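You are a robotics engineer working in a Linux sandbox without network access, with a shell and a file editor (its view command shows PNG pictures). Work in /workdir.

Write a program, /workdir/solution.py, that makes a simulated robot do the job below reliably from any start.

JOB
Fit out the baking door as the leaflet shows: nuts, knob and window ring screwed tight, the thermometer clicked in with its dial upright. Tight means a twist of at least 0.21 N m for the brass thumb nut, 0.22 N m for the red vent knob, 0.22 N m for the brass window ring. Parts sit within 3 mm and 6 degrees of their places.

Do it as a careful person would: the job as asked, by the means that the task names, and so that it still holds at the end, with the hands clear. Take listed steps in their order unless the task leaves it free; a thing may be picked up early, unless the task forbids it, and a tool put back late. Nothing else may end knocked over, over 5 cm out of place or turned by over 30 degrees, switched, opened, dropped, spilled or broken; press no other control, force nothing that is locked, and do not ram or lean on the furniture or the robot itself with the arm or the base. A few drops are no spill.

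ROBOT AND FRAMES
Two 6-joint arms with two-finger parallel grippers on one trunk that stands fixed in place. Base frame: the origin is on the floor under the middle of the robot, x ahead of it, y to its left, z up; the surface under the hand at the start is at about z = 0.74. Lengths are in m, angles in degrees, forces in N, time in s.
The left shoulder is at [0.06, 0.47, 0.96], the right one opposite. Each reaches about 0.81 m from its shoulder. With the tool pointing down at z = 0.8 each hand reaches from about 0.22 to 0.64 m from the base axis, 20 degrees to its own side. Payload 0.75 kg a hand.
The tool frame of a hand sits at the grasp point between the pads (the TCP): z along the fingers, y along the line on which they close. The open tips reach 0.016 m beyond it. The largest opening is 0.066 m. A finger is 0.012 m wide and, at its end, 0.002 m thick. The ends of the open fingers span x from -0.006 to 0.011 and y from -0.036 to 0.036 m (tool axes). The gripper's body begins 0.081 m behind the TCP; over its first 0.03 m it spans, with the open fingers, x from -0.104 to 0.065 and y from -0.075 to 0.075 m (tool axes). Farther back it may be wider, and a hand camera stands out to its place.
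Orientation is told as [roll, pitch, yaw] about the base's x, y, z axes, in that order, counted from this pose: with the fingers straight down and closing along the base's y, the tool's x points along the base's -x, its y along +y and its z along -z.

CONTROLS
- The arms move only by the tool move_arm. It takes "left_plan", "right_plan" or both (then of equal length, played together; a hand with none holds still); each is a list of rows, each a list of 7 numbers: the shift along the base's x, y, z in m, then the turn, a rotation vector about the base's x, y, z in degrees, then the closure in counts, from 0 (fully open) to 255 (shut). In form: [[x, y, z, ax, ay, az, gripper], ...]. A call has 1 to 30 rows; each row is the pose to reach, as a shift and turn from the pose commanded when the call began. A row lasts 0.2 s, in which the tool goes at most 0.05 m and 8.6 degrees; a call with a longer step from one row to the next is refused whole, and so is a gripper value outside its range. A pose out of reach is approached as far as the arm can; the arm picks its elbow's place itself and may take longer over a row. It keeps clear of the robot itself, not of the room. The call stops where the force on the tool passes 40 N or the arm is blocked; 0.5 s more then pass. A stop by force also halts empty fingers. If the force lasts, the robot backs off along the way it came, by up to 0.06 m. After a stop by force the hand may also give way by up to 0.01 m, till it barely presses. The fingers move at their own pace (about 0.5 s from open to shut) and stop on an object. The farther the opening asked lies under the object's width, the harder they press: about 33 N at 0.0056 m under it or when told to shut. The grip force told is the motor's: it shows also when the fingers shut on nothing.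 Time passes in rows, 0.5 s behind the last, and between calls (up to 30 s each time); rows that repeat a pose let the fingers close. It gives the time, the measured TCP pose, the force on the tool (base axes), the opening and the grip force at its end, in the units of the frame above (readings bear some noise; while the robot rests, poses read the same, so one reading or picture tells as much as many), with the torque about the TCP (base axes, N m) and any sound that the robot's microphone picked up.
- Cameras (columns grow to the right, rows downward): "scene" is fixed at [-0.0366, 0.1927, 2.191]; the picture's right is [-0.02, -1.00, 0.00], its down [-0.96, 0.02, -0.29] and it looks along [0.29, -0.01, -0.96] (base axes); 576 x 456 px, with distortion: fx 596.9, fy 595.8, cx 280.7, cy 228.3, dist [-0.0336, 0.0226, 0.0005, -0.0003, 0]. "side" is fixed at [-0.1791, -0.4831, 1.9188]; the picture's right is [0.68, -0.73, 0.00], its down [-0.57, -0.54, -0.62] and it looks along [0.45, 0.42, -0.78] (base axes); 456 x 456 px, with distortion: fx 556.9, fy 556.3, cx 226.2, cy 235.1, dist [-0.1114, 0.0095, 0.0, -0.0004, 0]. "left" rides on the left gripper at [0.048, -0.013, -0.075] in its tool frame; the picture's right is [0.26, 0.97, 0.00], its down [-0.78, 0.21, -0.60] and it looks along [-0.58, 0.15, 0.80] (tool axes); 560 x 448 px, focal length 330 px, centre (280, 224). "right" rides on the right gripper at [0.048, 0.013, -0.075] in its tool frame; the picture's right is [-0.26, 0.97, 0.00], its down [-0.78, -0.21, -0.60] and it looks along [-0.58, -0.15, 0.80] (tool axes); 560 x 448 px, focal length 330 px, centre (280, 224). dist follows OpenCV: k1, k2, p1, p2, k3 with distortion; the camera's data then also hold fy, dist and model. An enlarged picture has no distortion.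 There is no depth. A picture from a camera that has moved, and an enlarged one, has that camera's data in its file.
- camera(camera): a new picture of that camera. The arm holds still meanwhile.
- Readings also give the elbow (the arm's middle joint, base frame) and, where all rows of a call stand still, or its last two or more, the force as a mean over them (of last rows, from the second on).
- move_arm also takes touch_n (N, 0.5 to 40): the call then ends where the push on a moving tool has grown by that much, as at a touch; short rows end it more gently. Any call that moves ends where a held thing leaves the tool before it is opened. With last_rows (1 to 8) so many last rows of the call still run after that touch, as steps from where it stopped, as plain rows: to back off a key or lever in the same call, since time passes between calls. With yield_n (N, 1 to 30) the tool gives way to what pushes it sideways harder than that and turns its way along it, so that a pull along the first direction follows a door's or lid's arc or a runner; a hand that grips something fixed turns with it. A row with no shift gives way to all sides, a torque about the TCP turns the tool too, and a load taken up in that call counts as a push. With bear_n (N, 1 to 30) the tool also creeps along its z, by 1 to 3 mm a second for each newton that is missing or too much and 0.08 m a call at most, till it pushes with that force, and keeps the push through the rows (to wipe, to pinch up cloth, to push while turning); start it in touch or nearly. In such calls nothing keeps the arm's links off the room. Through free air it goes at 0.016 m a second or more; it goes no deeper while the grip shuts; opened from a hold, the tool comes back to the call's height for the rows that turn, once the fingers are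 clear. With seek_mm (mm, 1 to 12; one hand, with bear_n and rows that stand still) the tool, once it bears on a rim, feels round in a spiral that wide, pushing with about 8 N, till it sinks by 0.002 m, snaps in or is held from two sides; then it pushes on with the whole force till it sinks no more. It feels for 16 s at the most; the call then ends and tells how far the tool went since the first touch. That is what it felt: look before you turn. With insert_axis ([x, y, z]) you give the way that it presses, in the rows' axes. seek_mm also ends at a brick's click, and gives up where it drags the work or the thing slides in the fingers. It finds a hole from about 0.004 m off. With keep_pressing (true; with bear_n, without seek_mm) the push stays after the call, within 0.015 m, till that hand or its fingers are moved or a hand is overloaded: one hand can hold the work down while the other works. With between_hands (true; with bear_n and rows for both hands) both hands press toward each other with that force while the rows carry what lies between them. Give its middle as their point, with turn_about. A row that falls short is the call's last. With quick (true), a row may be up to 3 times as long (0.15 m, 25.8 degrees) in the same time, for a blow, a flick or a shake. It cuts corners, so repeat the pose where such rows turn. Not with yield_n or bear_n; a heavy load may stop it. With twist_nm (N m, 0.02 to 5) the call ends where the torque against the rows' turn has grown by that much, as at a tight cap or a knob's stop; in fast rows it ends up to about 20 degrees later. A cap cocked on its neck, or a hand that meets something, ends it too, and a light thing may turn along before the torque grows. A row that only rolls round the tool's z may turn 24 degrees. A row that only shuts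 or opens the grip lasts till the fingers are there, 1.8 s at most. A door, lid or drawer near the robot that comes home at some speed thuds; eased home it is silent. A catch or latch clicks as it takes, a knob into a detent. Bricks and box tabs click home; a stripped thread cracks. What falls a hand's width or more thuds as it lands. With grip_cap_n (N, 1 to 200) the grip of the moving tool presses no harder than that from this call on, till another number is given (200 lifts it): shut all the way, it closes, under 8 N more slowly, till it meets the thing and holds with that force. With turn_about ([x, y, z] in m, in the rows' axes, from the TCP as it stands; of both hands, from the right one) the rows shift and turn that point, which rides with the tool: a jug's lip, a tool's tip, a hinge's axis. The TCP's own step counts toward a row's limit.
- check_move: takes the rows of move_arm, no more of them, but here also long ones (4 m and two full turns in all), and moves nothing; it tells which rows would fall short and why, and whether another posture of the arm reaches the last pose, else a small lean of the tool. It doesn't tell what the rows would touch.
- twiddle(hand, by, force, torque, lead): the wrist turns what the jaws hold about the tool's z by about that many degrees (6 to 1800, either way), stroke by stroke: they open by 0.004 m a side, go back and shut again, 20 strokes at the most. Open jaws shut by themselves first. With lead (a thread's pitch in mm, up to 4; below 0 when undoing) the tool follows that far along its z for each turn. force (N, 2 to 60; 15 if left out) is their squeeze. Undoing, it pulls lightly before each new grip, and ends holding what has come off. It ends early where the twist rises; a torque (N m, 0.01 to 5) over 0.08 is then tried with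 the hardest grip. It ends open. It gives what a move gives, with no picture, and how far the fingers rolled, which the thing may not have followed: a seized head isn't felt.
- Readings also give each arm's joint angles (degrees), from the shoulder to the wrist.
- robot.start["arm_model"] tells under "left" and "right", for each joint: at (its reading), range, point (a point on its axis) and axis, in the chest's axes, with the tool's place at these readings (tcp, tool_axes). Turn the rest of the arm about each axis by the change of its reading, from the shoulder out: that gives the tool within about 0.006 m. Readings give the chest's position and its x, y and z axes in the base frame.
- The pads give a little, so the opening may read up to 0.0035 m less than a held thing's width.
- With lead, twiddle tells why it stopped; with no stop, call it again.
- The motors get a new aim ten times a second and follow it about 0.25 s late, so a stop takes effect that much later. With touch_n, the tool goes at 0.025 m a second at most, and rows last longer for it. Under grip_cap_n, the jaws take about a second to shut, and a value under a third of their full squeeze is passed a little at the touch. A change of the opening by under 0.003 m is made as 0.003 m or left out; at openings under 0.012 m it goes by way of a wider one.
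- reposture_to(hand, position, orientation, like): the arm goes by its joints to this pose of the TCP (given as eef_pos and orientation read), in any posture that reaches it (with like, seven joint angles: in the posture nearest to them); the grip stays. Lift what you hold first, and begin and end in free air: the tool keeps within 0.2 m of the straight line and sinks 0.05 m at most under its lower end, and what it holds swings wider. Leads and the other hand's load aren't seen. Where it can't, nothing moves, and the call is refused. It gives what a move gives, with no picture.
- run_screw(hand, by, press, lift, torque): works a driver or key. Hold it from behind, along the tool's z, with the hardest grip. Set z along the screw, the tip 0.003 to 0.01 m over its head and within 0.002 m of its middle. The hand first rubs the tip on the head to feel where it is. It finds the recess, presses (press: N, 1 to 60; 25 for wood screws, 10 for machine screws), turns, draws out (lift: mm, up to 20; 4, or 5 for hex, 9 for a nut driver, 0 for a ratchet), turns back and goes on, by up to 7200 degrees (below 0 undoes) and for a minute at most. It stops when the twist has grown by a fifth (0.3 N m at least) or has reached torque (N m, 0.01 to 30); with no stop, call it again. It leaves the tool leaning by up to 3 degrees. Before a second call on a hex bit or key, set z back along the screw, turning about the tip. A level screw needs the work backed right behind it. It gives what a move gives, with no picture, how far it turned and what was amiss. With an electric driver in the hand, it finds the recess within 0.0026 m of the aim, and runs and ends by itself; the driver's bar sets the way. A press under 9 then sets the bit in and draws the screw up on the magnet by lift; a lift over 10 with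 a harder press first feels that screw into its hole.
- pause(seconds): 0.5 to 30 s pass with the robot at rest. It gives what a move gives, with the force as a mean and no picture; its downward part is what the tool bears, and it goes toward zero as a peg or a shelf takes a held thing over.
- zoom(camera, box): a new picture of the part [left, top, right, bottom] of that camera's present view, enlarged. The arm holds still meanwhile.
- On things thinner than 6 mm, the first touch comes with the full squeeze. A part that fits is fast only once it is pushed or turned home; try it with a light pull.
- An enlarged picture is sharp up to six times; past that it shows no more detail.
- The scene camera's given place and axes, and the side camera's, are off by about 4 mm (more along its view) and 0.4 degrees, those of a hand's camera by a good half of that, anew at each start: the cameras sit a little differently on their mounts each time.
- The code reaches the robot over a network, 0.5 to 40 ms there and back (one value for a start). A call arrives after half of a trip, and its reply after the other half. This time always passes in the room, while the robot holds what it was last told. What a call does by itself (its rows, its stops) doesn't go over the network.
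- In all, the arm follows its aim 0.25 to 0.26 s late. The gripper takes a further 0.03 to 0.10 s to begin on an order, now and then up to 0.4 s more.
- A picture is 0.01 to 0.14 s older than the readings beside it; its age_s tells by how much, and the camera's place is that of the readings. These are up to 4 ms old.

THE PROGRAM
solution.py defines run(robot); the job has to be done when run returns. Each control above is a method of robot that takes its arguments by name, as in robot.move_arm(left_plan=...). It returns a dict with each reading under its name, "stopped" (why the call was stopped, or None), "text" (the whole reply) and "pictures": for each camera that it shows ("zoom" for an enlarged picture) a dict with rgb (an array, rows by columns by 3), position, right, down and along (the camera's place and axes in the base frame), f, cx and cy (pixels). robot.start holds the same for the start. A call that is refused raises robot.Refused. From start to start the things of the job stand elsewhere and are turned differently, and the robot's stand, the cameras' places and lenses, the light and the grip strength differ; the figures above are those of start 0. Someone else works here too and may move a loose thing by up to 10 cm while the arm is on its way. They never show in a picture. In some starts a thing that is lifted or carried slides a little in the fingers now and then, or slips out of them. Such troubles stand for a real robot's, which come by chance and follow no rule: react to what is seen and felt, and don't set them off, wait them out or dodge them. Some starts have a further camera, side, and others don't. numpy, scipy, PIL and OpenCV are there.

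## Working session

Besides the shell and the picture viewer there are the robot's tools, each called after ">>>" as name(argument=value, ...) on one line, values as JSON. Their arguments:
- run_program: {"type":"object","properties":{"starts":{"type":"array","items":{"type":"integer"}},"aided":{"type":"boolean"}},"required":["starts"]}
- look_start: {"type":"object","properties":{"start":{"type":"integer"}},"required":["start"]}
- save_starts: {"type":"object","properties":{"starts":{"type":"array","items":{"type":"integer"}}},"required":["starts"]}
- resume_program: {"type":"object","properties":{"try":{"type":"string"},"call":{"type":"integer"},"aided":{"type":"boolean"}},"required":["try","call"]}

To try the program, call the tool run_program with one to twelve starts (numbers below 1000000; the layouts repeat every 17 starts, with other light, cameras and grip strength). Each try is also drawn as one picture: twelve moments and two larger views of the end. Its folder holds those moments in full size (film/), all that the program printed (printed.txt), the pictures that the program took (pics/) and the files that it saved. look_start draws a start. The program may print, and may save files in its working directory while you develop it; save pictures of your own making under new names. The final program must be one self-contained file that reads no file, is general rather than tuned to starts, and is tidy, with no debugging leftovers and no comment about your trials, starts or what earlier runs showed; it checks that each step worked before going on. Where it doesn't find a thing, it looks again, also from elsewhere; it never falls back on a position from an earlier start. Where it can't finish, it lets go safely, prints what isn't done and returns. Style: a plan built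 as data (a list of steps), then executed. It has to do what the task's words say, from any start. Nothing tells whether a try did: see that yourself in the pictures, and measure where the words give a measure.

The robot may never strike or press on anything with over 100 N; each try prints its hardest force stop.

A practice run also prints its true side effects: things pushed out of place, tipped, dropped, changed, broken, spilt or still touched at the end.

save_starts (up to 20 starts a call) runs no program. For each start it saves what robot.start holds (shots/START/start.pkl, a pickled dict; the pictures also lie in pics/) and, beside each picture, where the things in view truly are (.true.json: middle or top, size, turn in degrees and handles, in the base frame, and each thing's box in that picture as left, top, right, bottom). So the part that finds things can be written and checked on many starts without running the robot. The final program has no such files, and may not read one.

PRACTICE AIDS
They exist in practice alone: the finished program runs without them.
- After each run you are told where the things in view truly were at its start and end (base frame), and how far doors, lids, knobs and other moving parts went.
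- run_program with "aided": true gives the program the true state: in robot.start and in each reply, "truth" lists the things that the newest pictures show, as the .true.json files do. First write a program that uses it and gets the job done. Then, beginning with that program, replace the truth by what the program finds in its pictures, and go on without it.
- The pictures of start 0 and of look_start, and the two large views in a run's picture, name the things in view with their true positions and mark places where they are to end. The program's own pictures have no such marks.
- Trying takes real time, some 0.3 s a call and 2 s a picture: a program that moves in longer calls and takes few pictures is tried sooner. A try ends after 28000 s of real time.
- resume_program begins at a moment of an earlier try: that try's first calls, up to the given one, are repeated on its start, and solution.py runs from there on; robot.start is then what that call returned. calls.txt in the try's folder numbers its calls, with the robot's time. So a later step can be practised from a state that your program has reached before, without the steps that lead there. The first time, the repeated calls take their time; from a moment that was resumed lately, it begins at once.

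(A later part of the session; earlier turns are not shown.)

```bash
cd /workdir && cat src/90_plan* src/35_kinds* src/30_shapes* dev/t1.py dev/hooks.py dev/e5.py dev/build.py dev/lib.py
```

```text
# ---------------------------------------------------------------------------------- the leaflet

def seat(place, height=0, yaw=0):
    return Pose(place + height * MM * UP, rot_z(yaw))


WINDOW_GLASS = Fitting("sight glass", GLASS, seat(DOOR.WINDOW), entry=4, sunk=4)
SOCKET_BUSH = Fitting("bush", BUSH, seat(DOOR.SOCKET, -16), entry=16, sunk=16)
WINDOW_RING = Fitting("window ring", RING, seat(DOOR.WINDOW, -7), entry=15, rest=8.5)
DIAL = Fitting("thermometer", THERMOMETER, seat(DOOR.SOCKET, -32), entry=44, rest=9, sunk=44)
LEFT_SPACER = Fitting("left spacer", SPACER, seat(DOOR.STUDS[0]), entry=71)
RIGHT_SPACER = Fitting("right spacer", SPACER, seat(DOOR.STUDS[1]), entry=71)
HANDLE = Fitting("handle bar", BAR, seat(DOOR.STUDS.mean(0), 36, 90), entry=13 + 22)
LEFT_NUT = Fitting("left thumb nut", NUT, seat(DOOR.STUDS[0], 58), entry=13, rest=10.5)
RIGHT_NUT = Fitting("right thumb nut", NUT, seat(DOOR.STUDS[1], 58), entry=13, rest=10.5)
VENT_DISC = Fitting("vent disc", DISC, seat(DOOR.VENT), entry=47)
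VENT_COLLAR = Fitting("collar", COLLAR, seat(DOOR.VENT, 18), entry=29)
VENT_KNOB = Fitting("vent knob", KNOB, seat(DOOR.VENT, 34), entry=13, rest=10.5)

PLAN = [
    (Job.survey,),
    (Job.calibrate, "left"),
    (Job.calibrate, "right"),
    (Job.fit, WINDOW_GLASS),
    (Job.fit, SOCKET_BUSH),
    (Job.fit, WINDOW_RING),
    (Job.screw, WINDOW_RING),
    (Job.fit, DIAL),
    (Job.click, DIAL),
    (Job.fit, LEFT_SPACER),
    (Job.fit, RIGHT_SPACER),
    (Job.fit, HANDLE),
    (Job.fit, LEFT_NUT),
    (Job.screw, LEFT_NUT),
    (Job.fit, RIGHT_NUT),
    (Job.screw, RIGHT_NUT),
    (Job.fit, VENT_DISC),
    (Job.fit, VENT_COLLAR),
    (Job.fit, VENT_KNOB),
    (Job.screw, VENT_KNOB),
    (Job.clear_for,),
]


@dataclass(eq=False)
class Kind:
    """A sort of part.

    It is pinched so high over its foot (mm), where it is so wide. After a turn by period about its
    axis it is the same again (0: after any turn). It can come to rest at these tilts.
    """
    name: str
    shape: Shape
    colour: str
    pinch: float = 0
    width: float = 0
    period: float = 0
    tilts: tuple = (0, 90)
    count: int = 1

    def resting(self, place, yaw=0, tilt=0):
        """Its pose when it rests on the level of place, with its middle above that place."""
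        axes = rot_z(yaw) @ rot_x(tilt)
        middle = axes @ (self.shape.height / 2 * UP)
        lowest = (np.vstack(self.shape.hulls) @ axes.T)[:, 2].min()
        return Pose(place - np.r_[middle[:2], lowest], axes)


GLASS = Kind("sight glass", Turned((0, 0), (17.7, 0), (19, 1.2), (19, 13), (0, 13)), "teal", 9, 38)
BUSH = Kind("bush", Turned((3.5, 0), (8.5, 0), (8.5, 16), (14, 16), (14, 28), (5.4, 28), (3.5, 26.4)),
            "white", 21.5, 28, tilts=(0, 72, 90, 180))
RING = Kind("window ring", Turned((24.3, 0), (27.6, 0), (27.6, 22.8), (26.6, 24), (14.9, 24), (14.9, 20.8), (24.3, 20.8)),
            "brass", 12, 56, tilts=(0, 90, 180))
THERMOMETER = Kind("thermometer", Turned((0, 0), (1.5, 0), (2.8, 2.5), (2.8, 44), (6.6, 44), (6.6, 50), (27, 50),
                                         (27, 63.4), (24.3, 65), (0, 65)), "white", 57, 54, tilts=(0, 64, 90, 180))
SPACER = Kind("spacer", Turned((4.5, 1.2), (5.8, 0), (12, 0), (12, 36), (5.8, 36), (4.5, 34.8)), "white", 24, 24, count=2)
BAR = Kind("handle bar", Block((210, 30, 22), [(-75, 4.5), (75, 4.5)]), "wood", 10, 30, period=180)
NUT = Kind("thumb nut", Turned((4.6, 0), (7, 0), (7, 5), (14.8, 5), (14.8, 14.5), (13.9, 16), (4.6, 16)),
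           "brass", 10.5, 30, tilts=(0, 90, 180), count=2)
DISC = Kind("vent disc", Turned((4.5, 0), (44, 0), (44, 4), (13, 4), (13, 18), (4.5, 18),
                                holes=[(x, y, 4, 9.6) for x, y in ((28, 0), (0, 28), (-28, 0), (0, -28))]),
            "white", 10, 26, period=90, tilts=(0,))
COLLAR = Kind("collar", Turned((4.5, 1.2), (5.7, 0), (9.5, 0), (9.5, 16), (5.7, 16), (4.5, 14.8)), "brass", 7.5, 19)
KNOB = Kind("vent knob", Turned((4.3, 0), (7, 0), (7, 6.5), (17.8, 6.5), (17.8, 18), (14.8, 21), (0, 21)),
            "red", 12, 36, tilts=(0, 90, 180))
KINDS = (GLASS, BUSH, RING, THERMOMETER, SPACER, BAR, NUT, DISC, COLLAR, KNOB)
HOLDERS = [Kind("holder", Block((side, side, height), [(0, bore)]), "wood", period=90, tilts=(0,))
           for side, height, bore in ((31, 50, 3.6), (37, 22, 8.8))]
HOLDER_PLATE = rectangle(-12, 12, -39, 39, 5)
LEAFLET = [np.vstack([rectangle(x, x + 25, -212, 212, z) for z in (1.8 * x, min(1.8 * x + 45, 267))]) for x in range(0, 150, 25)]


@dataclass(eq=False)
class Part:
    kind: Kind
    pose: Pose

    @property
    def hulls(self):
        return [self.pose.apply(hull) for hull in self.kind.shape.hulls]

    @property
    def waist(self):
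        return self.pose.apply(self.kind.pinch * MM * UP)

    @property
    def centre(self):
        return self.pose.apply(self.kind.shape.height / 2 * UP)


# ---------------------------------------------------------------------------------- the things' shapes

TABLE = 0.740


def ring_of(radius, height, count=16):
    angles = np.arange(count) * 2 * np.pi / count
    return np.c_[radius * np.cos(angles), radius * np.sin(angles), np.full(count, height)]


def rectangle(x0, x1, y0, y1, z):
    return np.array([(x, y, z) for x, y in ((x0, y0), (x1, y0), (x1, y1), (x0, y1))], float) * MM


class Shape:
    """A solid that stands on its own z = 0; hulls are convex bodies that together make it up."""
    hidden = -1.0

    def sunk(self, depth):
        """The solid as it shows when it stands this deep in a socket."""
        shown = copy(self)
        shown.hidden = depth - 0.1 * MM
        return shown

    def visible(self, outline, eye):
        """The part of the outline that the solid itself does not hide from the eye."""
        outline = outline.only(outline.points[:, 2] > self.hidden)
        toward = eye - outline.points
        toward /= np.linalg.norm(toward, axis=1, keepdims=True)
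        steps = MM * np.r_[0.8, 1.3, np.arange(2, 60, 2)]
        return outline.only(~self.contains(outline.points[:, None] + steps[:, None] * toward[:, None]).any(1))


class Turned(Shape):
    """A round part, given by its profile (radius, height in mm) from under it round to its top."""

    def __init__(self, *profile, holes=()):
        self.profile = np.array(profile, float) * MM
        self.holes = [np.array(hole) * MM for hole in holes]
        self.radius, self.height = self.profile.max(0)
        self.section = np.zeros((360, 240), np.uint8)
        cv2.fillPoly(self.section, [np.round(self.profile / MM * 5 + [0, 5]).astype(np.int32)], 1)
        self.section = cv2.erode(self.section, np.ones((3, 3), np.uint8))
        self.walls = [(a, b) for a, b in zip(self.profile, self.profile[1:]) if b[1] > a[1]]
        self.hulls = [np.vstack([ring_of(*a), ring_of(*b)]) for a, b in self.walls]

    def contains(self, points):
        column = np.minimum(np.hypot(points[..., 0], points[..., 1]) / MM * 5 + 0.5, 239).astype(int)
        return self.section[np.clip(points[..., 2] / MM * 5 + 5.5, 0, 359).astype(int), column] > 0

    def outline(self, eye):
        outline = Outline()
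        for radius, height in self.profile[self.profile[:, 0] > MM]:
            outline += Outline.circle(height * UP, radius, int(14 + 1.6 * radius / MM))
        for x, y, z, radius in self.holes:
            outline += Outline.circle([x, y, z], radius, 20)
        for (r0, z0), (r1, z1) in self.walls:
            cosine = (r0 + (r1 - r0) * (eye[2] - z0) / (z1 - z0)) / max(norm(eye[:2]), 1e-6)
            if z1 - z0 > 3 * MM and abs(cosine) < 0.95:
                for side in (-1, 1):
                    out = rot_z(heading(eye) + side * np.degrees(np.arccos(cosine)))[:, 0]
                    outline += Outline.line(r0 * out + z0 * UP, r1 * out + z1 * UP, int(2 + 0.4 * (z1 - z0) / MM))
        return self.visible(outline, eye)


class Block(Shape):
    """A box of this size (mm), long along its x, with upright holes (x, radius) through it."""

    def __init__(self, size, holes=()):
        self.size = np.array(size) * MM
        self.holes = [np.array(hole) * MM for hole in holes]
        self.radius, self.height = norm(self.size[:2]) / 2, self.size[2]
        x, y, z = size[0] / 2, size[1] / 2, size[2]
        self.hulls = [np.vstack([rectangle(-x, x, -y, y, 0), rectangle(-x, x, -y, y, z)])]

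    def contains(self, points):
        return (np.abs(points - self.height / 2 * UP) < self.size / 2 - 0.2 * MM).all(-1)

    def outline(self, eye):
        corners, outline = self.hulls[0], Outline()
        for k in range(4):
            for a, b in ((k, (k + 1) % 4), (k + 4, (k + 1) % 4 + 4), (k, k + 4)):
                length = norm(corners[a] - corners[b]) / MM
                outline += Outline.line(corners[a], corners[b], int(2 * np.sqrt(length)))
        for x, radius in self.holes:
            for z in (0, self.height):
                outline += Outline.circle([x, 0, z], radius, 16)
        return self.visible(outline, eye)


class Door:
    """The door, in its own frame: origin under its middle on the table, x toward the arch."""
    TOP = 32 * MM
    WINDOW = np.array([80, -65, 44]) * MM
    SOCKET = np.array([80, 65, 36]) * MM
    STUDS = np.array([[-15, 75, 32], [-15, -75, 32]]) * MM
    VENT = np.array([-100, 0, 32]) * MM
    NECK_TOP, STUD_TOP, VENT_TOP = 47.8 * MM, 102.8 * MM, 79 * MM
    ARCH = np.radians(np.arange(0, 181, 18))
    RIVETS = MM * np.array([(x, side * y, 32.5) for x, y in ((-146, 90), (-146, 171), (-70, 171)) for side in (1, -1)]
                           + [(5 + 141 * np.sin(a), 171 * np.cos(a), 32.5) for a in ARCH])

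    def __init__(self):
        angles = np.radians(np.arange(0, 181, 4.5))
        arch = np.c_[4.5 + 155.4 * np.sin(angles), -185 * np.cos(angles), np.full(len(angles), 32)]
        self.rim = MM * np.vstack([arch, [(-160, 185, 32), (-160, -185, 32)]])
        self.outline = Outline()
        for a, b in zip(self.rim, np.roll(self.rim, -1, 0)):
            self.outline += Outline.line(a, b, int(1 + norm(b - a) / 0.015))
        for rivet in self.RIVETS:
            self.outline += Outline.circle(rivet, 3.45 * MM, 10, 1, 0.6)
        for angle in range(0, 360, 90):
            self.outline += Outline.circle(self.VENT + rot_z(angle) @ [28 * MM, 0, 0.3 * MM], 9.2 * MM, 14, -1)
        self.outline += Outline.circle(self.WINDOW + 3.6 * MM * UP, 23.05 * MM, 32, 1)
        self.outline += Outline.circle(self.WINDOW, 14.2 * MM, 20, -1)
        self.outline += Outline.circle(self.SOCKET + 0.2 * MM * UP, 15.1 * MM, 28, 1)
        posts = [(*stud[:2], 4 * MM, self.STUD_TOP) for stud in self.STUDS]
        posts += [(*self.VENT[:2], 4 * MM, self.VENT_TOP)]
        for x, y, _, top in posts:
            self.outline += Outline.circle([x, y, top - 0.3 * MM], 2.95 * MM, 10)
        posts += [(*self.WINDOW[:2], 23 * MM, self.NECK_TOP), (*self.SOCKET[:2], 15 * MM, self.SOCKET[2])]
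        self.hulls = [self.rim] + [np.vstack([ring_of(radius, self.TOP), ring_of(radius, top)]) + [x, y, 0]
                                   for x, y, radius, top in posts]

    def level(self, door, place):
        """The height of what lies under this place: the door's face or the table."""
        inside = cv2.pointPolygonTest(np.float32(self.rim[:, :2]), tuple(door.local(place)[:2]), False) > 0
        return TABLE + self.TOP * inside


DOOR = Door()


class Hand:
    """The gripper in its tool frame."""
    FINGER = np.vstack([rectangle(-2, 8.3, -0.3, 2.7, 16.6), rectangle(-30, 24, 7.7, 36, -62)])
    CARRIAGE = np.vstack([rectangle(-31, 32, 8, 40, -50), rectangle(-31, 32, 8, 40, -81)])
    BODY = [np.vstack([rectangle(*span, near), rectangle(*span, far)]) for span, near, far in (
        ((-38, 38, -75, 75), -81, -115), ((-104, -38, -24, 24), -81, -125),
        ((30, 66, -30, 30), -69, -115), ((-45, 45, -40, 40), -115, -235))]
    EDGES = (((-1.63, -0.2, 16.57), (-18.47, 4.49, -30), 14), ((8.02, -0.2, 16.5), (-1.63, -0.2, 16.57), 5),
             ((14.42, 15.91, -15), (8.02, 2.51, 16.5), 14))

    @staticmethod
    def both(points, width):
        """The points of one finger, for the two fingers at this opening."""
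        return [(points + [0, width / 2, 0]) * [1, side, 1] for side in (-1, 1)]

    @classmethod
    def jaws(cls, width):
        return cls.both(cls.FINGER, width) + cls.both(cls.CARRIAGE, width)

    @classmethod
    def outline(cls, width):
        outline = Outline()
        for a, b, count in cls.EDGES:
            for start, end in cls.both(np.array([a, b]) * MM, width):
                outline += Outline.line(start + 0.12 * (end - start), end - 0.12 * (end - start), count)
        return outline
def run(robot):
    robot = Spy(robot); job = Job(robot); fails = []
    try:
        for action, *args in PLAN:
            name = action.__name__ + ' ' + ' '.join(getattr(a, 'name', a) for a in args)
            for attempt in range(3):
                log('=====', name, attempt, 'real %.0f' % (_time.time() - _T0))
                try:
                    if attempt: job.recover()
                    action(job, *args)
                    if action.__name__ == 'survey': log('door', job.door.p, job.door.yaw, [(p.kind.name, (p.pose.p * 1e3).round(), round(p.pose.tilt)) for p in job.loose + job.holders])
                    break
                except (Trouble, robot.Refused) as e:
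                    log('TROUBLE', e); fails.append(name + ': ' + str(e)[:60])
            else:
                if action.__name__ in ('screw', 'click'): job.recover(); continue
                break
            dump()
    except Exception: log(_tb.format_exc()); print(_tb.format_exc()[-500:])
    dump(); print(_N[0], 'calls', '%.0f s' % (_time.time() - _T0), fails)
import pickle as _pk, time as _time, traceback as _tb, sys as _sys
np.set_printoptions(precision=2, suppress=True, linewidth=220)
_OUT = open('dev.txt', 'w'); _REC = []; _RAW = []; _T = [0.0]; _N = [0]; _LAST = {}; _T0 = _time.time()
def log(*a):
    print('[%d %.0f]' % (_N[0], _T[0]), *a, file=_OUT, flush=True)
class Spy:
    def __init__(s, robot): s._r = robot; s.start = robot.start; s.Refused = robot.Refused
    def __getattr__(s, name):
        f = getattr(s._r, name)
        def g(**k):
            r = f(**k); _N[0] += 1
            if r.get('time') is not None: _T[0] = r['time']
            if name not in ('camera', 'zoom'):
                _LAST['r'] = r; _RAW.append((_N[0], name, k, {a: b for a, b in r.items() if a not in ('pictures', 'text', 'truth', 'arm_model')}, r['text'] if 'stop' in r['text'] or 'short' in r['text'] else ''))
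                head = r['text'].split('time:')[0].strip(); tail = [l for l in r['text'].split('chest axes')[-1].split('\n')[1:] if not l.startswith('stops so far')]
                if head or r.get('stopped') or tail: log('  TEXT', name, r.get('stopped'), '|', head, '|', tail)
            if r.get('truth'): _LAST['truth'] = r['truth']
            return r
        return g
def _wrap(owner, name, after, before=None):
    f = owner[name] if isinstance(owner, dict) else getattr(owner, name)
    def g(*a, **k):
        if before: before(*a, **k)
        r = f(*a, **k)
        if after: after(r, *a, **k)
        return r
    g.__name__ = name; g.__doc__ = f.__doc__
    if isinstance(owner, dict): owner[name] = g
    else: setattr(owner, name, g)
def _keep(tag, view, **more):
    _REC.append(dict(tag=tag, n=_N[0], png=cv2.imencode('.jpg', view.rgb, [cv2.IMWRITE_JPEG_QUALITY, 97])[1].tobytes(), f=view.f, c=view.centre, p=view.pose.p, R=view.pose.R, free=np.packbits(view.free), **more))
NAMES = {'long ceramic spacer': SPACER, 'wooden handle bar': BAR, 'steel vent disc': DISC, 'short brass collar': COLLAR, 'round sight glass': GLASS,
         'stepped ceramic bush': BUSH, 'brass thumb nut': NUT, 'red vent knob': KNOB, 'brass window ring': RING, 'oven thermometer': THERMOMETER}
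def _true(kind):
    T = _LAST.get('truth') or []; d = [t for t in T if 'door' in t['name']]
    if d: _LAST['door'] = d[0]
    d = _LAST.get('door')
    return [((np.array(t['centre']) - [*d['centre'][:2], TABLE]) * 1e3, t['yaw'], t['tilt']) for t in T if NAMES.get(t['name']) is kind] if d else []
def _kind(shape): return [k for k in KINDS if k.shape.hulls is shape.hulls][0]
_DEPTH = [0]
def _fit_log(tag, r, view, shape, g):
    pose, m = r; kind = _kind(shape)
    log(tag, _sys._getframe(3).f_code.co_name, kind.name, 'share %.2f n %d sc %.2f' % (m.share, m.count, m.scatter), 'd', pose.offset_from(g), 'tilt %.1f' % pose.tilt, 'T', _true(kind))
    _keep(kind.name, view, how=_sys._getframe(3).f_code.co_name, pp=pose.p, pR=pose.R, gp=g.p, gR=g.R, px=m.pixels(m.rows[:, :3], m.x) if m.count else None, good=m.good if m.count else None)
_wrap(globals(), 'locate', lambda r, view, shape, guesses, *a, **k: _fit_log('locate', r, view, shape, guesses[len(guesses) // 2]))
_wrap(globals(), 'refine', lambda r, view, shape, g, *a, **k: _fit_log('refine', r, view, shape, g) if _sys._getframe(2).f_code.co_name == 'sight_held' else None)
_sd = Arm.sight_door
def _sight_door(self, *a, **k):
    t = self.tool; r = _sd(self, *a, **k); log('door', self.side, r, self.tool.offset_from(t)); return r
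Arm.sight_door = _sight_door
def _F(a): return np.array(_LAST['r'][a.side + '_ft_force'])
_wrap(Arm, 'glide', lambda r, self, goal, *a, **k: log('  glide', self.side[0], 'z %.1f' % (goal.p[2] * 1e3), 'miss', goal.offset_from(self.tool), 'w %.1f' % (self.width * 1e3)))
_wrap(Arm, 'settle', lambda r, self, goal, tip, w: log('  settle', self.miss(goal, tip) * 1e3, goal.offset_from(self.tool)[3:], 'q', self.q.round(0)))
_P = {}
def _b(self, *a, **k): _P['t'] = self.tool
_wrap(Arm, 'slide', lambda r, self, way: log('  slide', way * 1e3, 'went', self.tool.offset_from(_P['t']), 'F', _F(self)), _b)
_wrap(Arm, 'press', lambda r, self, tip, n, **k: log('  press', n, 'went', self.tool.offset_from(_P['t']), 'F', _F(self)), _b)
_wrap(Arm, 'shut', lambda r, self, *a, **k: log('  shut', a, 'w %.1f' % (self.width * 1e3), _LAST['r'][self.side + '_grip_force'], 'went', self.tool.offset_from(_P['t'])), _b)
_wrap(Arm, 'swing', lambda r, self, *st: log('  swing', self.side[0], len(st), 'q', self.q.round(0), 'miss', self.chain.tool(st[-1]).offset_from(self.tool)))
_wrap(globals(), 'lower', lambda r, arm, home, tip, *a: log('lowered %.1f' % (r * 1e3), 'miss', arm.miss(home, tip) * 1e3, home.offset_from(arm.tool)[3:]))
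_wrap(globals(), 'needle_heading', lambda r, *a: log('needle', r))
_wrap(globals(), 'turning_grasp', lambda r, *a: log('turning', r[0].side, r[1].yaw, r[1].lean, r[2]))
_wrap(Strokes, 'turn_to', lambda r, s, angle, push=None: log('  turn', '%.0f' % angle, push, 'twist %.3f' % r, 'lead %.2f' % s.arm.lead[5], 'miss', s.arm.miss(s.tool(angle), s.tip) * 1e3, s.tool(angle).offset_from(s.arm.tool)[3:], 'F', _F(s.arm), 'w %.1f' % (s.arm.width * 1e3)))
_wrap(Job, 'take', None, lambda s, arm, g, part: log('take', part.kind.name, arm.side, g.yaw, g.lean, g.roll, part.pose.p * 1e3, 'tilt %.0f' % part.pose.tilt))
_wrap(Job, 'put', None, lambda s, t, *a, **k: log('put', s.door.local(t.p) * 1e3, 'yaw %.0f tilt %.0f' % (t.yaw, t.tilt)))
_wrap(Job, 'sight_seated', lambda r, s, arm, f: log('seated', f.name, r is not None, '%.1f' % (s.heights[f] * 1e3)))
_wrap(globals(), 'overview', lambda r, *a: _keep('overview', r))
def dump():
    _pk.dump(_REC, open('rec.pkl', 'wb')); _pk.dump(_RAW, open('raw.pkl', 'wb'))
def drive(self, path, touching=False, push=0):
    last, lead = self.q, np.clip(self.lead, -self.band(self.q), self.band(self.q))
    aims, run = [], np.zeros(6)
    for q in path:
        step = np.where(np.abs(q - last) > 0.02, q - last, 0)
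        ahead = np.where(step != 0, np.sign(step) * self.band(q), lead)
        if not aims and np.abs(ahead - lead).max() > 0.5:
            aims.append(last + lead + 0.8 * (ahead - lead) + push)
        last, lead, run = last + step, ahead, np.where(run * step < 0, 0, run) + step
        aims.append(last + lead + push)
    self.send(aims)
    D.append(('drive', self.side, aims[-1], self.q, run, _F(self), np.array(_LAST['r'][self.side + '_torque']), last))
Arm.drive = drive
D = []
_follow = Arm.follow
def follow(self, aims, **o):
    out, last = [], self.aim
    for a in aims:
        d = a.offset_from(last)
        out += [last.nudged(d / 2), a] if norm(d[3:]) > 6.1 and norm(d[3:]) < 8.7 and norm(turn_of(a.R @ self.aim.R.T)) > 50 else [a]; last = a
    _follow(self, out, **o)
Arm.follow = follow
def run(robot):
    robot = Spy(robot); rng = np.random.default_rng(int(robot.start['left_eef_pos'][0] * 1e4))
    try:
        arms = [Arm(robot, 'left'), Arm(robot, 'right')]; rm = Room([STAND])
        for A in arms:
            log('start', A.read_pose.p, robot.start[A.side + '_orientation'])
            r = robot.reposture_to(hand=A.side, position=A.read_pose.p.tolist(), orientation=robot.start[A.side + '_orientation'], like=robot.start[A.side + '_joint angles']); A.note(r)
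            log('reposture', A.aim.offset_from(A.read_pose)); park(A, rm)
        A = arms[int(rng.integers(2))]
        for k in range(9):
            while True:
                g = Pose([rng.uniform(.25, .55), A.outward * rng.uniform(-.05, .6), .93], tool_axes(rng.uniform(-180, 180), rng.uniform(0, 25)))
                if A.chain.leeway(g) > 5 and A.chain.leeway(g.raised(-.06)) > 5 and A.chain.joints(g)[2] > 42 and norm(turn_of(g.R @ A.tool.R.T)) < 110 and abs(A.chain.joints(g)[5] - A.q[5]) < 120: break
            A.swing(A.chain.joints(g)); A.glide(g.raised(-.03))
            g = g.raised(-.05); A.glide(g, .015)
            sinking = A.solved(A.nominal, A.read_pose.raised(-0.01)) - A.q
            sense = np.array([1, 1, np.sign(sinking[2]), 0, 0, 0])
            back = A.nominal.links(A.q - sense * (2.1 * A.band(A.q) + 0.15))[1] - A.nominal.links(A.q)[1]
            back = back * min(1, 0.04 / norm(back)) + 5 * MM * UP
            mode = k % 3; out = []
            for _ in range(4):
                miss = A.miss(g)
                A.shift(*(miss + share * back for share in ((0.8, 1, 0.5, 0.15, 0), (0.8, 1, 1, 0.6, 0.3, 0.15, 0.07, 0.02, 0), (0.9, 1.2, .3, 0))[mode])); out.append(A.miss(g) * 1e3)
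            t = A.tool
            for _ in range(2):
                A.slide(-4 * MM * UP); out.append((A.tool.p - t.p) * 1e3)
            log('mode', mode, 'q', A.q.round(), 'sink', sinking, np.array(out).round(1).tolist())
            A.glide(g.raised(.03))
        r = robot.move_arm(**{A.side + '_plan': [[*(.045 * k * rot_z(A.q[0])[:, 0]), 0, 0, 0, 0] for k in range(1, 9)]}); log(r['stopped'], r['text'])
    except Exception: log(_tb.format_exc()); print(_tb.format_exc()[-500:])
    _pk.dump(D, open('D.pkl', 'wb')); dump(); print(_N[0], 'calls', '%.0f s' % (_time.time() - _T0))
"""python3 dev/build.py [tail.py ...]: concatenates src (+ dev hooks and tails) into solution.py"""
import glob,sys
s=''.join(open(f).read() for f in sorted(glob.glob('/workdir/src/*.py')))
if len(sys.argv)>1:
    s+='\n\n'+open('/workdir/dev/hooks.py').read()
    for t in sys.argv[1:]:s+='\n\n'+open(t).read()
compile(s,'s','exec');open('/workdir/solution.py','w').write(s);print(len(s.splitlines()),'lines')
import glob,pickle,json,sys,os
for _f in sorted(glob.glob('/workdir/src/*.py')):
    exec(compile(open(_f).read(),_f,'exec'))
np.set_printoptions(precision=2,suppress=True,linewidth=200)
def load(p): return pickle.load(open(p,'rb'))
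def tp(r,h):return Pose(r[h+'_eef_pos'],Rotation.from_euler('xyz',r[h+'_orientation'],degrees=True).as_matrix()@FINGERS_DOWN)
def truth(s): return json.load(open('/workdir/shots/%d/pics/000_scene.true.json'%(s%17)))['things']
```

```bash
cd /workdir && cat src/20_view* src/50_scan*
```

```text
# ---------------------------------------------------------------------------------- pictures

class View:
    """A picture as a pinhole camera sees it, with that camera's pose."""

    def __init__(self, picture, pose=None):
        rgb = np.ascontiguousarray(picture["rgb"])
        self.f = float(picture["f"])
        self.centre = np.array([picture["cx"], picture["cy"]], float)
        if picture.get("dist") is not None:
            cx, cy = self.centre
            lens = np.array([[self.f, 0, cx], [0, picture.get("fy", self.f), cy], [0, 0, 1]])
            plain = np.array([[self.f, 0, cx], [0, self.f, cy], [0, 0, 1]])
            rgb = cv2.undistort(rgb, lens, np.array(picture["dist"], float), None, plain)
        self.centre -= 0.5
        self.rgb = rgb
        self.smooth = cv2.GaussianBlur(rgb.astype(np.float32), (0, 0), 0.7)
        self.size = np.array(rgb.shape[1::-1])
        axes = np.column_stack([picture["right"], picture["down"], picture["along"]])
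        self.told = Pose(picture["position"], Rotation.from_matrix(axes).as_matrix())
        self.pose = pose or self.told
        self.free = np.ones(rgb.shape[:2], np.uint8)

    def pixels(self, local):
        return self.centre + self.f * local[..., :2] / np.maximum(local[..., 2:], 1e-3)

    def project(self, points):
        return self.pixels(self.pose.local(points))

    def ray(self, pixel):
        return self.pose.R @ unit(np.r_[(np.asarray(pixel) - self.centre) / self.f, 1])

    def on_level(self, pixel, height):
        ray = self.ray(pixel)
        return self.pose.p + ray * (height - self.pose.p[2]) / ray[2]

    def cover(self, points, margin=0):
        """Mark what lies behind the convex body with these corners as hidden."""
        hull = cv2.convexHull(np.clip(self.project(points), -9000, 9000).astype(np.int32))
        cv2.fillConvexPoly(self.free, hull, 0)
        if margin:
            cv2.polylines(self.free, [hull], True, 0, 2 * int(margin))

    def shows(self, pixels, border=3):
        inside = ((pixels >= border) & (pixels < self.size - 1 - border)).all(-1)
        at = np.clip(np.round(pixels), 0, self.size - 1).astype(int)
        return inside & (self.free[at[..., 1], at[..., 0]] > 0)

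    def colours(self, pixels):
        grid = np.asarray(pixels, np.float32).reshape(-1, pixels.shape[-2], 2)
        found = cv2.remap(self.smooth, grid, None, cv2.INTER_LINEAR, borderMode=cv2.BORDER_REPLICATE)
        return found.reshape(*pixels.shape[:-1], 3)

    def edges(self, pixels, normals, reach, signs):
        """How far along each normal the likeliest edge lies, and its contrast.

        A sign of 1 asks for an edge that is brighter against the normal, -1 for the opposite.
        """
        step = 0.5 if reach <= 8 else 1.0
        lag = int(round(1 / step))
        along = np.arange(-reach - 2, reach + 2.01, step)
        line = pixels[:, None] + along[:, None] * normals[:, None]
        side = 1.5 * np.c_[-normals[:, 1], normals[:, 0]][:, None]
        profile = (self.colours(line - side) + self.colours(line) + self.colours(line + side)) / 3
        change = profile[:, :-2 * lag] - profile[:, 2 * lag:]
        along = along[lag:-lag]
        contrast = np.linalg.norm(change, axis=2)
        contrast[change.sum(2) * signs[:, None] < 0] = 0
        inner = contrast[:, 1:-1]
        peak = (inner >= contrast[:, :-2]) & (inner > contrast[:, 2:]) & self.shows(line[:, lag + 1:-lag - 1], 1)
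        merit = peak * np.sqrt(inner) * np.exp(-0.5 * (along[1:-1] / (0.8 * reach)) ** 2)
        best = merit.argmax(1) + 1
        rows = np.arange(len(pixels))
        a, b, c = (contrast[rows, best + k] for k in (-1, 0, 1))
        offset = along[best] + step * np.clip(0.5 * (a - c) / np.minimum(a - 2 * b + c, -1e-6), -0.5, 0.5)
        return offset, np.where(merit.max(1) > 0, b, 0)


class Outline:
    """Points on a thing's visible edges: place, direction, brighter side and weight.

    Seen in a picture, sign 1 means brighter on the left of the direction.
    """

    def __init__(self, rows=None):
        self.rows = np.zeros((0, 8)) if rows is None else rows

    @classmethod
    def of(cls, points, tangents, sign=0, weight=1.0):
        points = np.atleast_2d(points)
        ones = np.ones(len(points))
        return cls(np.c_[points, np.broadcast_to(tangents, points.shape), sign * ones, weight * ones])

    @classmethod
    def circle(cls, centre, radius, count, sign=0, weight=1.0):
        """A level circle; seen from above, sign 1 means brighter inside."""
        angles = np.arange(count) * 2 * np.pi / count
        c, s = np.cos(angles), np.sin(angles)
        return cls.of(np.asarray(centre) + radius * np.c_[c, s, 0 * c], np.c_[-s, c, 0 * c], sign, weight)

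    @classmethod
    def line(cls, a, b, count, sign=0, weight=1.0):
        a, b = np.asarray(a, float), np.asarray(b, float)
        return cls.of(a + (b - a) * ((np.arange(count) + 0.5) / count)[:, None], unit(b - a), sign, weight)

    @classmethod
    def sides(cls, eye, centre, radius, low, high, count, sign=0, weight=1.0):
        """The two silhouette lines of an upright cylinder; sign 1 means a brighter cylinder."""
        toward = np.asarray(eye[:2]) - centre[:2]
        if norm(toward) < 1.2 * radius:
            return cls()
        spread = np.degrees(np.arccos(radius / norm(toward)))
        left, right = (np.r_[centre[:2], 0] + radius * rot_z(heading(toward) + s * spread)[:, 0] for s in (-1, 1))
        return (cls.line(right + low * UP, right + high * UP, count, sign, weight)
                + cls.line(left + high * UP, left + low * UP, count, sign, weight))

    def __add__(self, other):
        return Outline(np.vstack([self.rows, other.rows]))

    def __len__(self):
        return len(self.rows)

    def only(self, mask):
        return Outline(self.rows[mask])

    @property
    def points(self):
        return self.rows[:, :3]


class Match:
    """An outline fitted to a picture.

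    place(x) gives the pose of the outline's frame as the camera sees it; sigma is how far each
    x may plausibly stray from 0.
    """

    def __init__(self, view, outline, place, sigma, reaches, start=None, faint=7.0):
        self.view, self.place = view, place
        sigma = np.asarray(sigma, float)
        self.x = np.zeros(len(sigma)) if start is None else np.array(start, float)
        self.information = np.zeros((len(sigma), len(sigma)))
        self.rows, self.count, self.share, self.scatter = [], 0, 0.0, 9.0
        for reach in reaches:
            rows = outline.rows[view.shows(self.pixels(outline.points, self.x))]
            if len(rows) < 6:
                return
            points = rows[:, :3]
            pixels = self.pixels(points, self.x)
            ahead = self.pixels(points + 1e-4 * rows[:, 3:6], self.x) - pixels
            normals = np.c_[-ahead[:, 1], ahead[:, 0]] / (np.linalg.norm(ahead, axis=1, keepdims=True) + 1e-12)
            offset, contrast = view.edges(pixels, normals, reach, rows[:, 6])
            seen = (pixels * normals).sum(1) + offset
            trust = rows[:, 7] * np.clip(contrast / (3 * faint), 0, 1) * (contrast > faint)
            slopes = np.column_stack([
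                ((self.pixels(points, self.x + 0.01 * e) - pixels) * normals).sum(1) / 0.01
                for e in np.eye(len(sigma))])
            for scale in np.maximum(reach * np.array([1.0, 0.5, 0.3, 0.2]), 0.5):
                miss = seen - (self.pixels(points, self.x) * normals).sum(1)
                weight = trust / (1 + (miss / scale) ** 2) ** 2
                self.information = slopes.T @ (weight[:, None] * slopes)
                self.x += np.linalg.solve(self.information + np.diag(sigma ** -2.0),
                                          slopes.T @ (weight * miss) - self.x / sigma ** 2)
            miss = np.abs(seen - (self.pixels(points, self.x) * normals).sum(1))
            self.good = (trust > 0) & (miss < max(1.2, 0.3 * reach))
            self.rows, self.miss = rows, miss
            self.count = int(self.good.sum())
            self.share = float(rows[self.good, 7].sum() / rows[:, 7].sum())
            self.scatter = float(np.sqrt(np.mean(miss[self.good] ** 2))) if self.count else 9.0

    def pixels(self, points, x):
        return self.view.pixels(self.place(x).apply(points))

    def covariance(self, mm, degrees):
        """How unsure a fitted pose is, given this much doubt beyond what the picture leaves."""
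        return np.linalg.inv(self.information / 2 + 1e-3 * np.eye(6)) + np.diag([mm ** 2] * 3 + [degrees ** 2] * 3)


def turned_onto_spots(view, points):
    """The camera's pose, turned so that these points fall on small bright spots in a dark field."""
    grey = cv2.GaussianBlur(view.rgb.min(2).astype(np.float32), (0, 0), 1)
    bright = (grey > 1.4 * cv2.morphologyEx(grey, cv2.MORPH_OPEN, np.ones((21, 21))) + 16).astype(np.uint8)
    green = view.smooth[..., 1] > 1.12 * view.smooth[..., 0] + 2
    _, _, stats, centres = cv2.connectedComponentsWithStats(bright * view.free)
    empty = np.ones(grey.shape, np.uint8)
    for (x, y, w, h, area), (u, v) in zip(stats[1:], centres[1:]):
        around = np.s_[max(y - 3, 0):y + h + 3, max(x - 3, 0):x + w + 3]
        if 6 < area < 330 and max(w, h) < 2.2 * min(w, h) and green[around].mean() < 0.3:
            empty[int(v + 0.5), int(u + 0.5)] = 0
    nearness = np.exp(-0.5 * (cv2.distanceTransform(empty, cv2.DIST_L2, 3) / 7) ** 2)
    turns = np.mgrid[-11:11.1:0.8, -11:11.1:0.8, -9:9.1:1.5].reshape(3, -1).T
    axes = view.pose.R @ Rotation.from_rotvec(turns, degrees=True).as_matrix()
    pixels = view.pixels((points - view.pose.p) @ axes)
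    at = np.clip(np.round(pixels), 0, view.size - 1).astype(int)
    return Pose(view.pose.p, axes[(nearness[at[..., 1], at[..., 0]] * view.shows(pixels)).sum(1).argmax()])


def grid(reach, step, axes):
    """Shifts up to a reach along each of these axes, within a ball."""
    line = np.arange(-int(reach / step), int(reach / step) + 1) * step
    shifts = np.stack(np.meshgrid(*[line] * len(axes)), -1).reshape(-1, len(axes))
    return shifts[np.linalg.norm(shifts, axis=1) <= reach + 1e-9] @ np.array(axes, float)


class Search:
    """Scores outlines against a picture's edges, forgiving misses of about blur pixels."""

    def __init__(self, view, blur):
        self.view, self.scale = view, min(1.0, 1.2 / blur)
        small = cv2.resize(view.smooth, None, fx=self.scale, fy=self.scale, interpolation=cv2.INTER_AREA)
        small = np.log(small + 25)
        gx, gy = (cv2.Sobel(small, -1, dx, 1 - dx, scale=1 / 8) for dx in (1, 0))
        strength = np.hypot(np.linalg.norm(gx, axis=2), np.linalg.norm(gy, axis=2)) + 1e-6
        self.maps = []
        for angle in np.radians(np.arange(0, 180, 15)):
            across = np.linalg.norm(gx * np.cos(angle) + gy * np.sin(angle), axis=2) / strength
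            self.maps.append(cv2.GaussianBlur(across ** 8 * strength ** 2 / (strength ** 2 + 0.04 ** 2), (0, 0), 0.6))
        self.maps = np.array(self.maps)

    def scores(self, shape, pose, shifts):
        outline = shape.outline(pose.local(self.view.pose.p))
        points = pose.apply(outline.points)
        ahead = self.view.project(pose.apply(outline.points + 1e-4 * outline.rows[:, 3:6])) - self.view.project(points)
        bins = np.round(np.degrees(np.arctan2(ahead[:, 0], -ahead[:, 1])) / 15).astype(int) % 12
        pixels = self.view.project(points + shifts[:, None])
        shown = self.view.shows(pixels)
        at = np.clip((pixels + 0.5) * self.scale, 0, np.array(self.maps.shape[:0:-1]) - 1).astype(int)
        found = (self.maps[bins, at[..., 1], at[..., 0]] * shown).sum(1)
        return found / np.maximum(shown.sum(1), 0.5 * len(points))


def refine(view, shape, pose, sigma, slack, frame=np.eye(3)):
    """Fit a shape that is within slack (m) of this pose; sigma is in the axes of frame, about the shape's middle."""
    pivot = Pose(pose.apply(shape.height / 2 * UP), frame)
    inner, seen_from = pivot.inverse() @ pose, view.pose.inverse() @ pivot
    reach = max(slack * view.f / seen_from.p[2], 2.5)
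    x = np.zeros(6)
    for reaches in ((reach, 0.7 * reach), (max(0.45 * reach, 2.5), max(0.3 * reach, 2), 2)):
        outline = shape.outline((pivot @ Pose().nudged(x) @ inner).local(view.pose.p))
        match = Match(view, outline, lambda x: seen_from @ Pose().nudged(x) @ inner, sigma, reaches, x, faint=4)
        x = match.x
    return pivot @ Pose().nudged(x) @ inner, match


def locate(view, shape, guesses, shifts, step, sigma, frame=np.eye(3), tries=3):
    """The pose among the shifted guesses at which the shape fits the picture best, and that fit."""
    search = Search(view, step * view.f / view.pose.local(guesses[0].p)[2])
    found = []
    for guess in guesses:
        scores = search.scores(shape, guess, shifts)
        found.append((scores.max(), guess.shifted(shifts[scores.argmax()])))
    found.sort(key=lambda item: -item[0])
    fits = [refine(view, shape, pose, sigma, 1.2 * step, frame) for _, pose in found[:tries]]
    return max(fits, key=lambda fit: fit[1].share * min(fit[1].count, 40))


# ---------------------------------------------------------------------------------- the bench from the fixed camera

FAR_LEFT, CELL, TILE, TILES = np.array([0.88, 0.82]), 0.8 * MM, 460, (2, 4)


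def overview(robot):
    """The bench, pieced together from enlarged pictures and redrawn as if the camera looked straight down."""
    scene = View(robot.start["pictures"]["scene"])
    eye = scene.pose.p
    cy, cx = (FAR_LEFT - eye[:2]) / CELL
    picture = dict(rgb=np.zeros((TILES[0] * TILE, TILES[1] * TILE, 3), np.uint8), f=(eye[2] - TABLE) / CELL, cx=cx, cy=cy,
                   position=eye, right=[0, -1, 0], down=[-1, 0, 0], along=-UP)
    plan = View(picture)
    corners = np.float32([(0, 0), (TILE, 0), (TILE, TILE), (0, TILE)])
    for row, column in np.ndindex(TILES):
        points = np.array([plan.on_level(pixel, TABLE) for pixel in corners + TILE * np.array([column, row])])
        pixels = scene.project(points)
        box = np.r_[np.maximum(pixels.min(0) - 3, 0), np.minimum(pixels.max(0) + 3, scene.size)]
        if (box[2:] - box[:2]).min() > 20:
            tile = View(robot.zoom(camera="scene", box=box.tolist())["pictures"]["zoom"])
            warp = cv2.getPerspectiveTransform(np.float32(tile.project(points)), corners)
            picture["rgb"][row * TILE:(row + 1) * TILE, column * TILE:(column + 1) * TILE] = cv2.warpPerspective(
                tile.rgb, warp, (TILE, TILE), flags=cv2.INTER_CUBIC)
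    return View(picture)


class Survey:
    """Finds things in an overview by their colour and silhouette.

    A colour is given by samples: the logarithms of red and blue against green and of the
    brightness, each relative to the bench's own.
    """
    COLOURS = {"bench": [(0, 0, 0), (0, 0, -0.5), (0.02, -0.05, -0.25), (-0.03, 0.03, -0.3)],
               "teal": [(-0.03, 0.15, 0.27), (0.02, 0.2, 0.1)],
               "white": [(0.2, 0.19, 0.62), (0.15, 0.24, 0.4), (0.13, 0.08, 0), (0.15, 0.2, 0), (0.12, 0.08, -0.35)],
               "brass": [(0.41, -0.8, 0.25), (0.25, -0.7, -0.4), (0.36, -0.5, 0.2), (0.15, -0.4, -0.4)],
               "wood": [(0.5, -0.19, 0.04), (0.42, -0.22, -0.5), (0.42, -0.12, 0.3)],
               "red": [(0.93, 0.16, -0.45), (0.7, 0.1, -0.1)],
               "iron": [(0.25, 0.2, -0.52)]}

    def __init__(self, plan):
        self.plan = plan
        small = cv2.resize(plan.smooth, None, fx=0.5, fy=0.5, interpolation=cv2.INTER_AREA) + 2
        green = (small[..., 1] > 1.05 * small[..., 0]) & (small[..., 1] > 1.2 * small[..., 2])
        ratios = np.log(small / np.median(small[green], axis=0))
        tones = ratios[..., [0, 2, 1]] - ratios[..., 1:2] * np.float32([1, 1, 0])
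        gaps = np.array([np.min([((tones - np.float32(sample)) ** 2) @ np.float32([1, 1, 0.05]) for sample in samples], 0)
                         for samples in self.COLOURS.values()])
        self.masks = {name: np.uint8(gaps.argmin(0) == k) for k, name in enumerate(self.COLOURS)}
        bench = cv2.morphologyEx(self.masks["bench"], cv2.MORPH_OPEN, np.ones((15, 15)))
        cv2.fillConvexPoly(bench, cv2.convexHull(cv2.findNonZero(bench)), 1)
        self.masks["any"] = 1 - self.masks["bench"]
        for mask in self.masks.values():
            mask *= bench

    def draw(self, image, hulls, value, corner=0, margin=0):
        for hull in hulls:
            outline = cv2.convexHull(np.int32(8 * ((self.plan.project(hull) - 0.5) / 2 - corner)))
            cv2.fillConvexPoly(image, outline, value, shift=3)
            if margin:
                cv2.polylines(image, [outline], True, value, 2 * margin, shift=3)
        return image

    def ignore(self, hulls, colours=None, margin=2):
        for colour in colours or self.masks:
            self.draw(self.masks[colour], hulls, 0, margin=margin)

    def blobs(self, colour, least, most):
        """The middle (a pixel of the overview), the reach and the filled picture of each patch of about this area."""
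        mask = cv2.morphologyEx(self.masks[colour], cv2.MORPH_OPEN, np.ones((2, 2)))
        for contour in cv2.findContours(mask, cv2.RETR_EXTERNAL, cv2.CHAIN_APPROX_SIMPLE)[0]:
            if least < cv2.contourArea(contour) * (2 * CELL) ** 2 < most:
                middle, reach = cv2.minEnclosingCircle(contour)
                yield 2 * np.array(middle), reach, cv2.drawContours(self.masks[colour].copy(), [contour], 0, 1, -1)

    def overlay(self, mask, hulls, pose, reach):
        """Shift the thing to where its silhouette covers the mask best; gives a score up to 1 and that pose."""
        hulls = [pose.apply(hull) for hull in hulls]
        pixels = self.plan.project(np.vstack(hulls)) / 2
        corner, reach = np.floor(pixels.min(0)) - 5, int(reach)
        size = (pixels.max(0) - corner + 6).astype(int)
        inside = self.draw(np.zeros(size[::-1], np.float32), hulls, 1, corner)
        around = cv2.dilate(inside, np.ones((7, 7))) - cv2.dilate(inside, np.ones((2, 2)))
        window = cv2.warpAffine(mask, np.c_[np.eye(2), reach - corner], tuple(map(int, size + 2 * reach)))
        scores = cv2.matchTemplate(np.float32(window), inside / inside.sum() - around / around.sum(), cv2.TM_CCORR)
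        _, score, _, at = cv2.minMaxLoc(scores)
        return score, pose.shifted(np.r_[2 * CELL * (reach - np.array(at[::-1])), 0])

    def find_door(self):
        fits = [self.overlay(mask, DOOR.hulls[:1], Pose(self.plan.on_level(middle, TABLE), rot_z(yaw)), 40)
                for middle, _, mask in self.blobs("iron", 0.05, 0.3) for yaw in range(-90, 91, 5)]
        score, door = max(fits, key=lambda fit: fit[0], default=(0, None))
        if score < 0.5:
            raise Trouble("the door is not to be seen")
        match = Match(self.plan, DOOR.outline, lambda x: self.plan.pose.inverse() @ door.nudged(x),
                      [10, 10, 0.01, 0.001, 0.001, 3], (14, 9, 5, 3, 2))
        return door.nudged(match.x)

    def find_leaflet(self):
        """The leaflet's hulls, from the two corners on which it stands."""
        solid = cv2.morphologyEx(self.masks["any"], cv2.MORPH_CLOSE, np.ones((3, 3)))
        solid = cv2.morphologyEx(solid, cv2.MORPH_OPEN, np.ones((37, 61)))
        contours = cv2.findContours(solid, cv2.RETR_EXTERNAL, cv2.CHAIN_APPROX_SIMPLE)[0]
        if not contours:
            return []
        edge = np.array([self.plan.on_level(2 * pixel, TABLE) for pixel in max(contours, key=cv2.contourArea)[:, 0]])
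        left, right = (edge[(edge @ [-1, side, 0]).argmax()] for side in (0.5, -0.5))
        return [Pose((left + right) / 2, rot_z(heading(left - right) - 90)).apply(hull) for hull in LEAFLET]

    def candidates(self, kind, door):
        """For each patch that may be such a part: how well it fits, and the part."""
        shape = kind.shape
        area = shape.radius ** 2 if isinstance(shape, Turned) else shape.size[0] * shape.size[1] / np.pi
        for middle, reach, mask in self.blobs(kind.colour, (0.3 if kind is THERMOMETER else 0.8) * area, 0.004 + 6 * area):
            level = DOOR.level(door, self.plan.on_level(middle, TABLE + DOOR.TOP))
            place = self.plan.on_level(middle, level + shape.height / 3) - shape.height / 3 * UP
            for tilt in kind.tilts:
                yaws = np.arange(0, kind.period, 4) if kind.period else np.arange(0, 360, 12) if tilt % 180 else [0]
                guesses = [kind.resting(place, yaw, tilt) for yaw in yaws]
                fits = sorted((self.overlay(mask, shape.hulls, guess, 0.6 * reach + 4) for guess in guesses),
                              key=lambda fit: -fit[0])
                for score, pose in fits[:len(fits) if kind is DISC else 3]:
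                    if score > 0.4:
                        pose, match = refine(self.plan, shape, pose, [2, 2, 0.01, 0.01, 0.01, 5], 2 * MM)
                        unusual = tilt == 180 or tilt > 0 and kind is not THERMOMETER
                        yield score + 0.6 * match.share - 0.15 * unusual, Part(kind, pose)

    def find_parts(self, wanted, door):
        """Share out the patches among the wanted kinds, so that all fit as well as may be."""
        found = [candidate for kind in dict.fromkeys(wanted) for candidate in self.candidates(kind, door)]
        leaders, fits = [], {}
        for score, part in sorted(found, key=lambda candidate: -candidate[0]):
            shared = [k for k, other in enumerate(leaders)
                      if norm(part.centre - other.centre) < max(0.025, min(other.kind.shape.radius + 0.005, 0.05))]
            leaders += [] if shared else [part]
            fits.setdefault((part.kind, shared[0] if shared else len(leaders) - 1), (score, part))
        scores = np.array([[fits.get((kind, k), [0])[0] for k in range(len(leaders) + 1)] for kind in wanted])
        chosen = zip(*linear_sum_assignment(scores.reshape(len(wanted), len(leaders) + 1), maximize=True))
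        return [fits[wanted[row], k][1] for row, k in chosen if scores[row, k] > 0.8]
```

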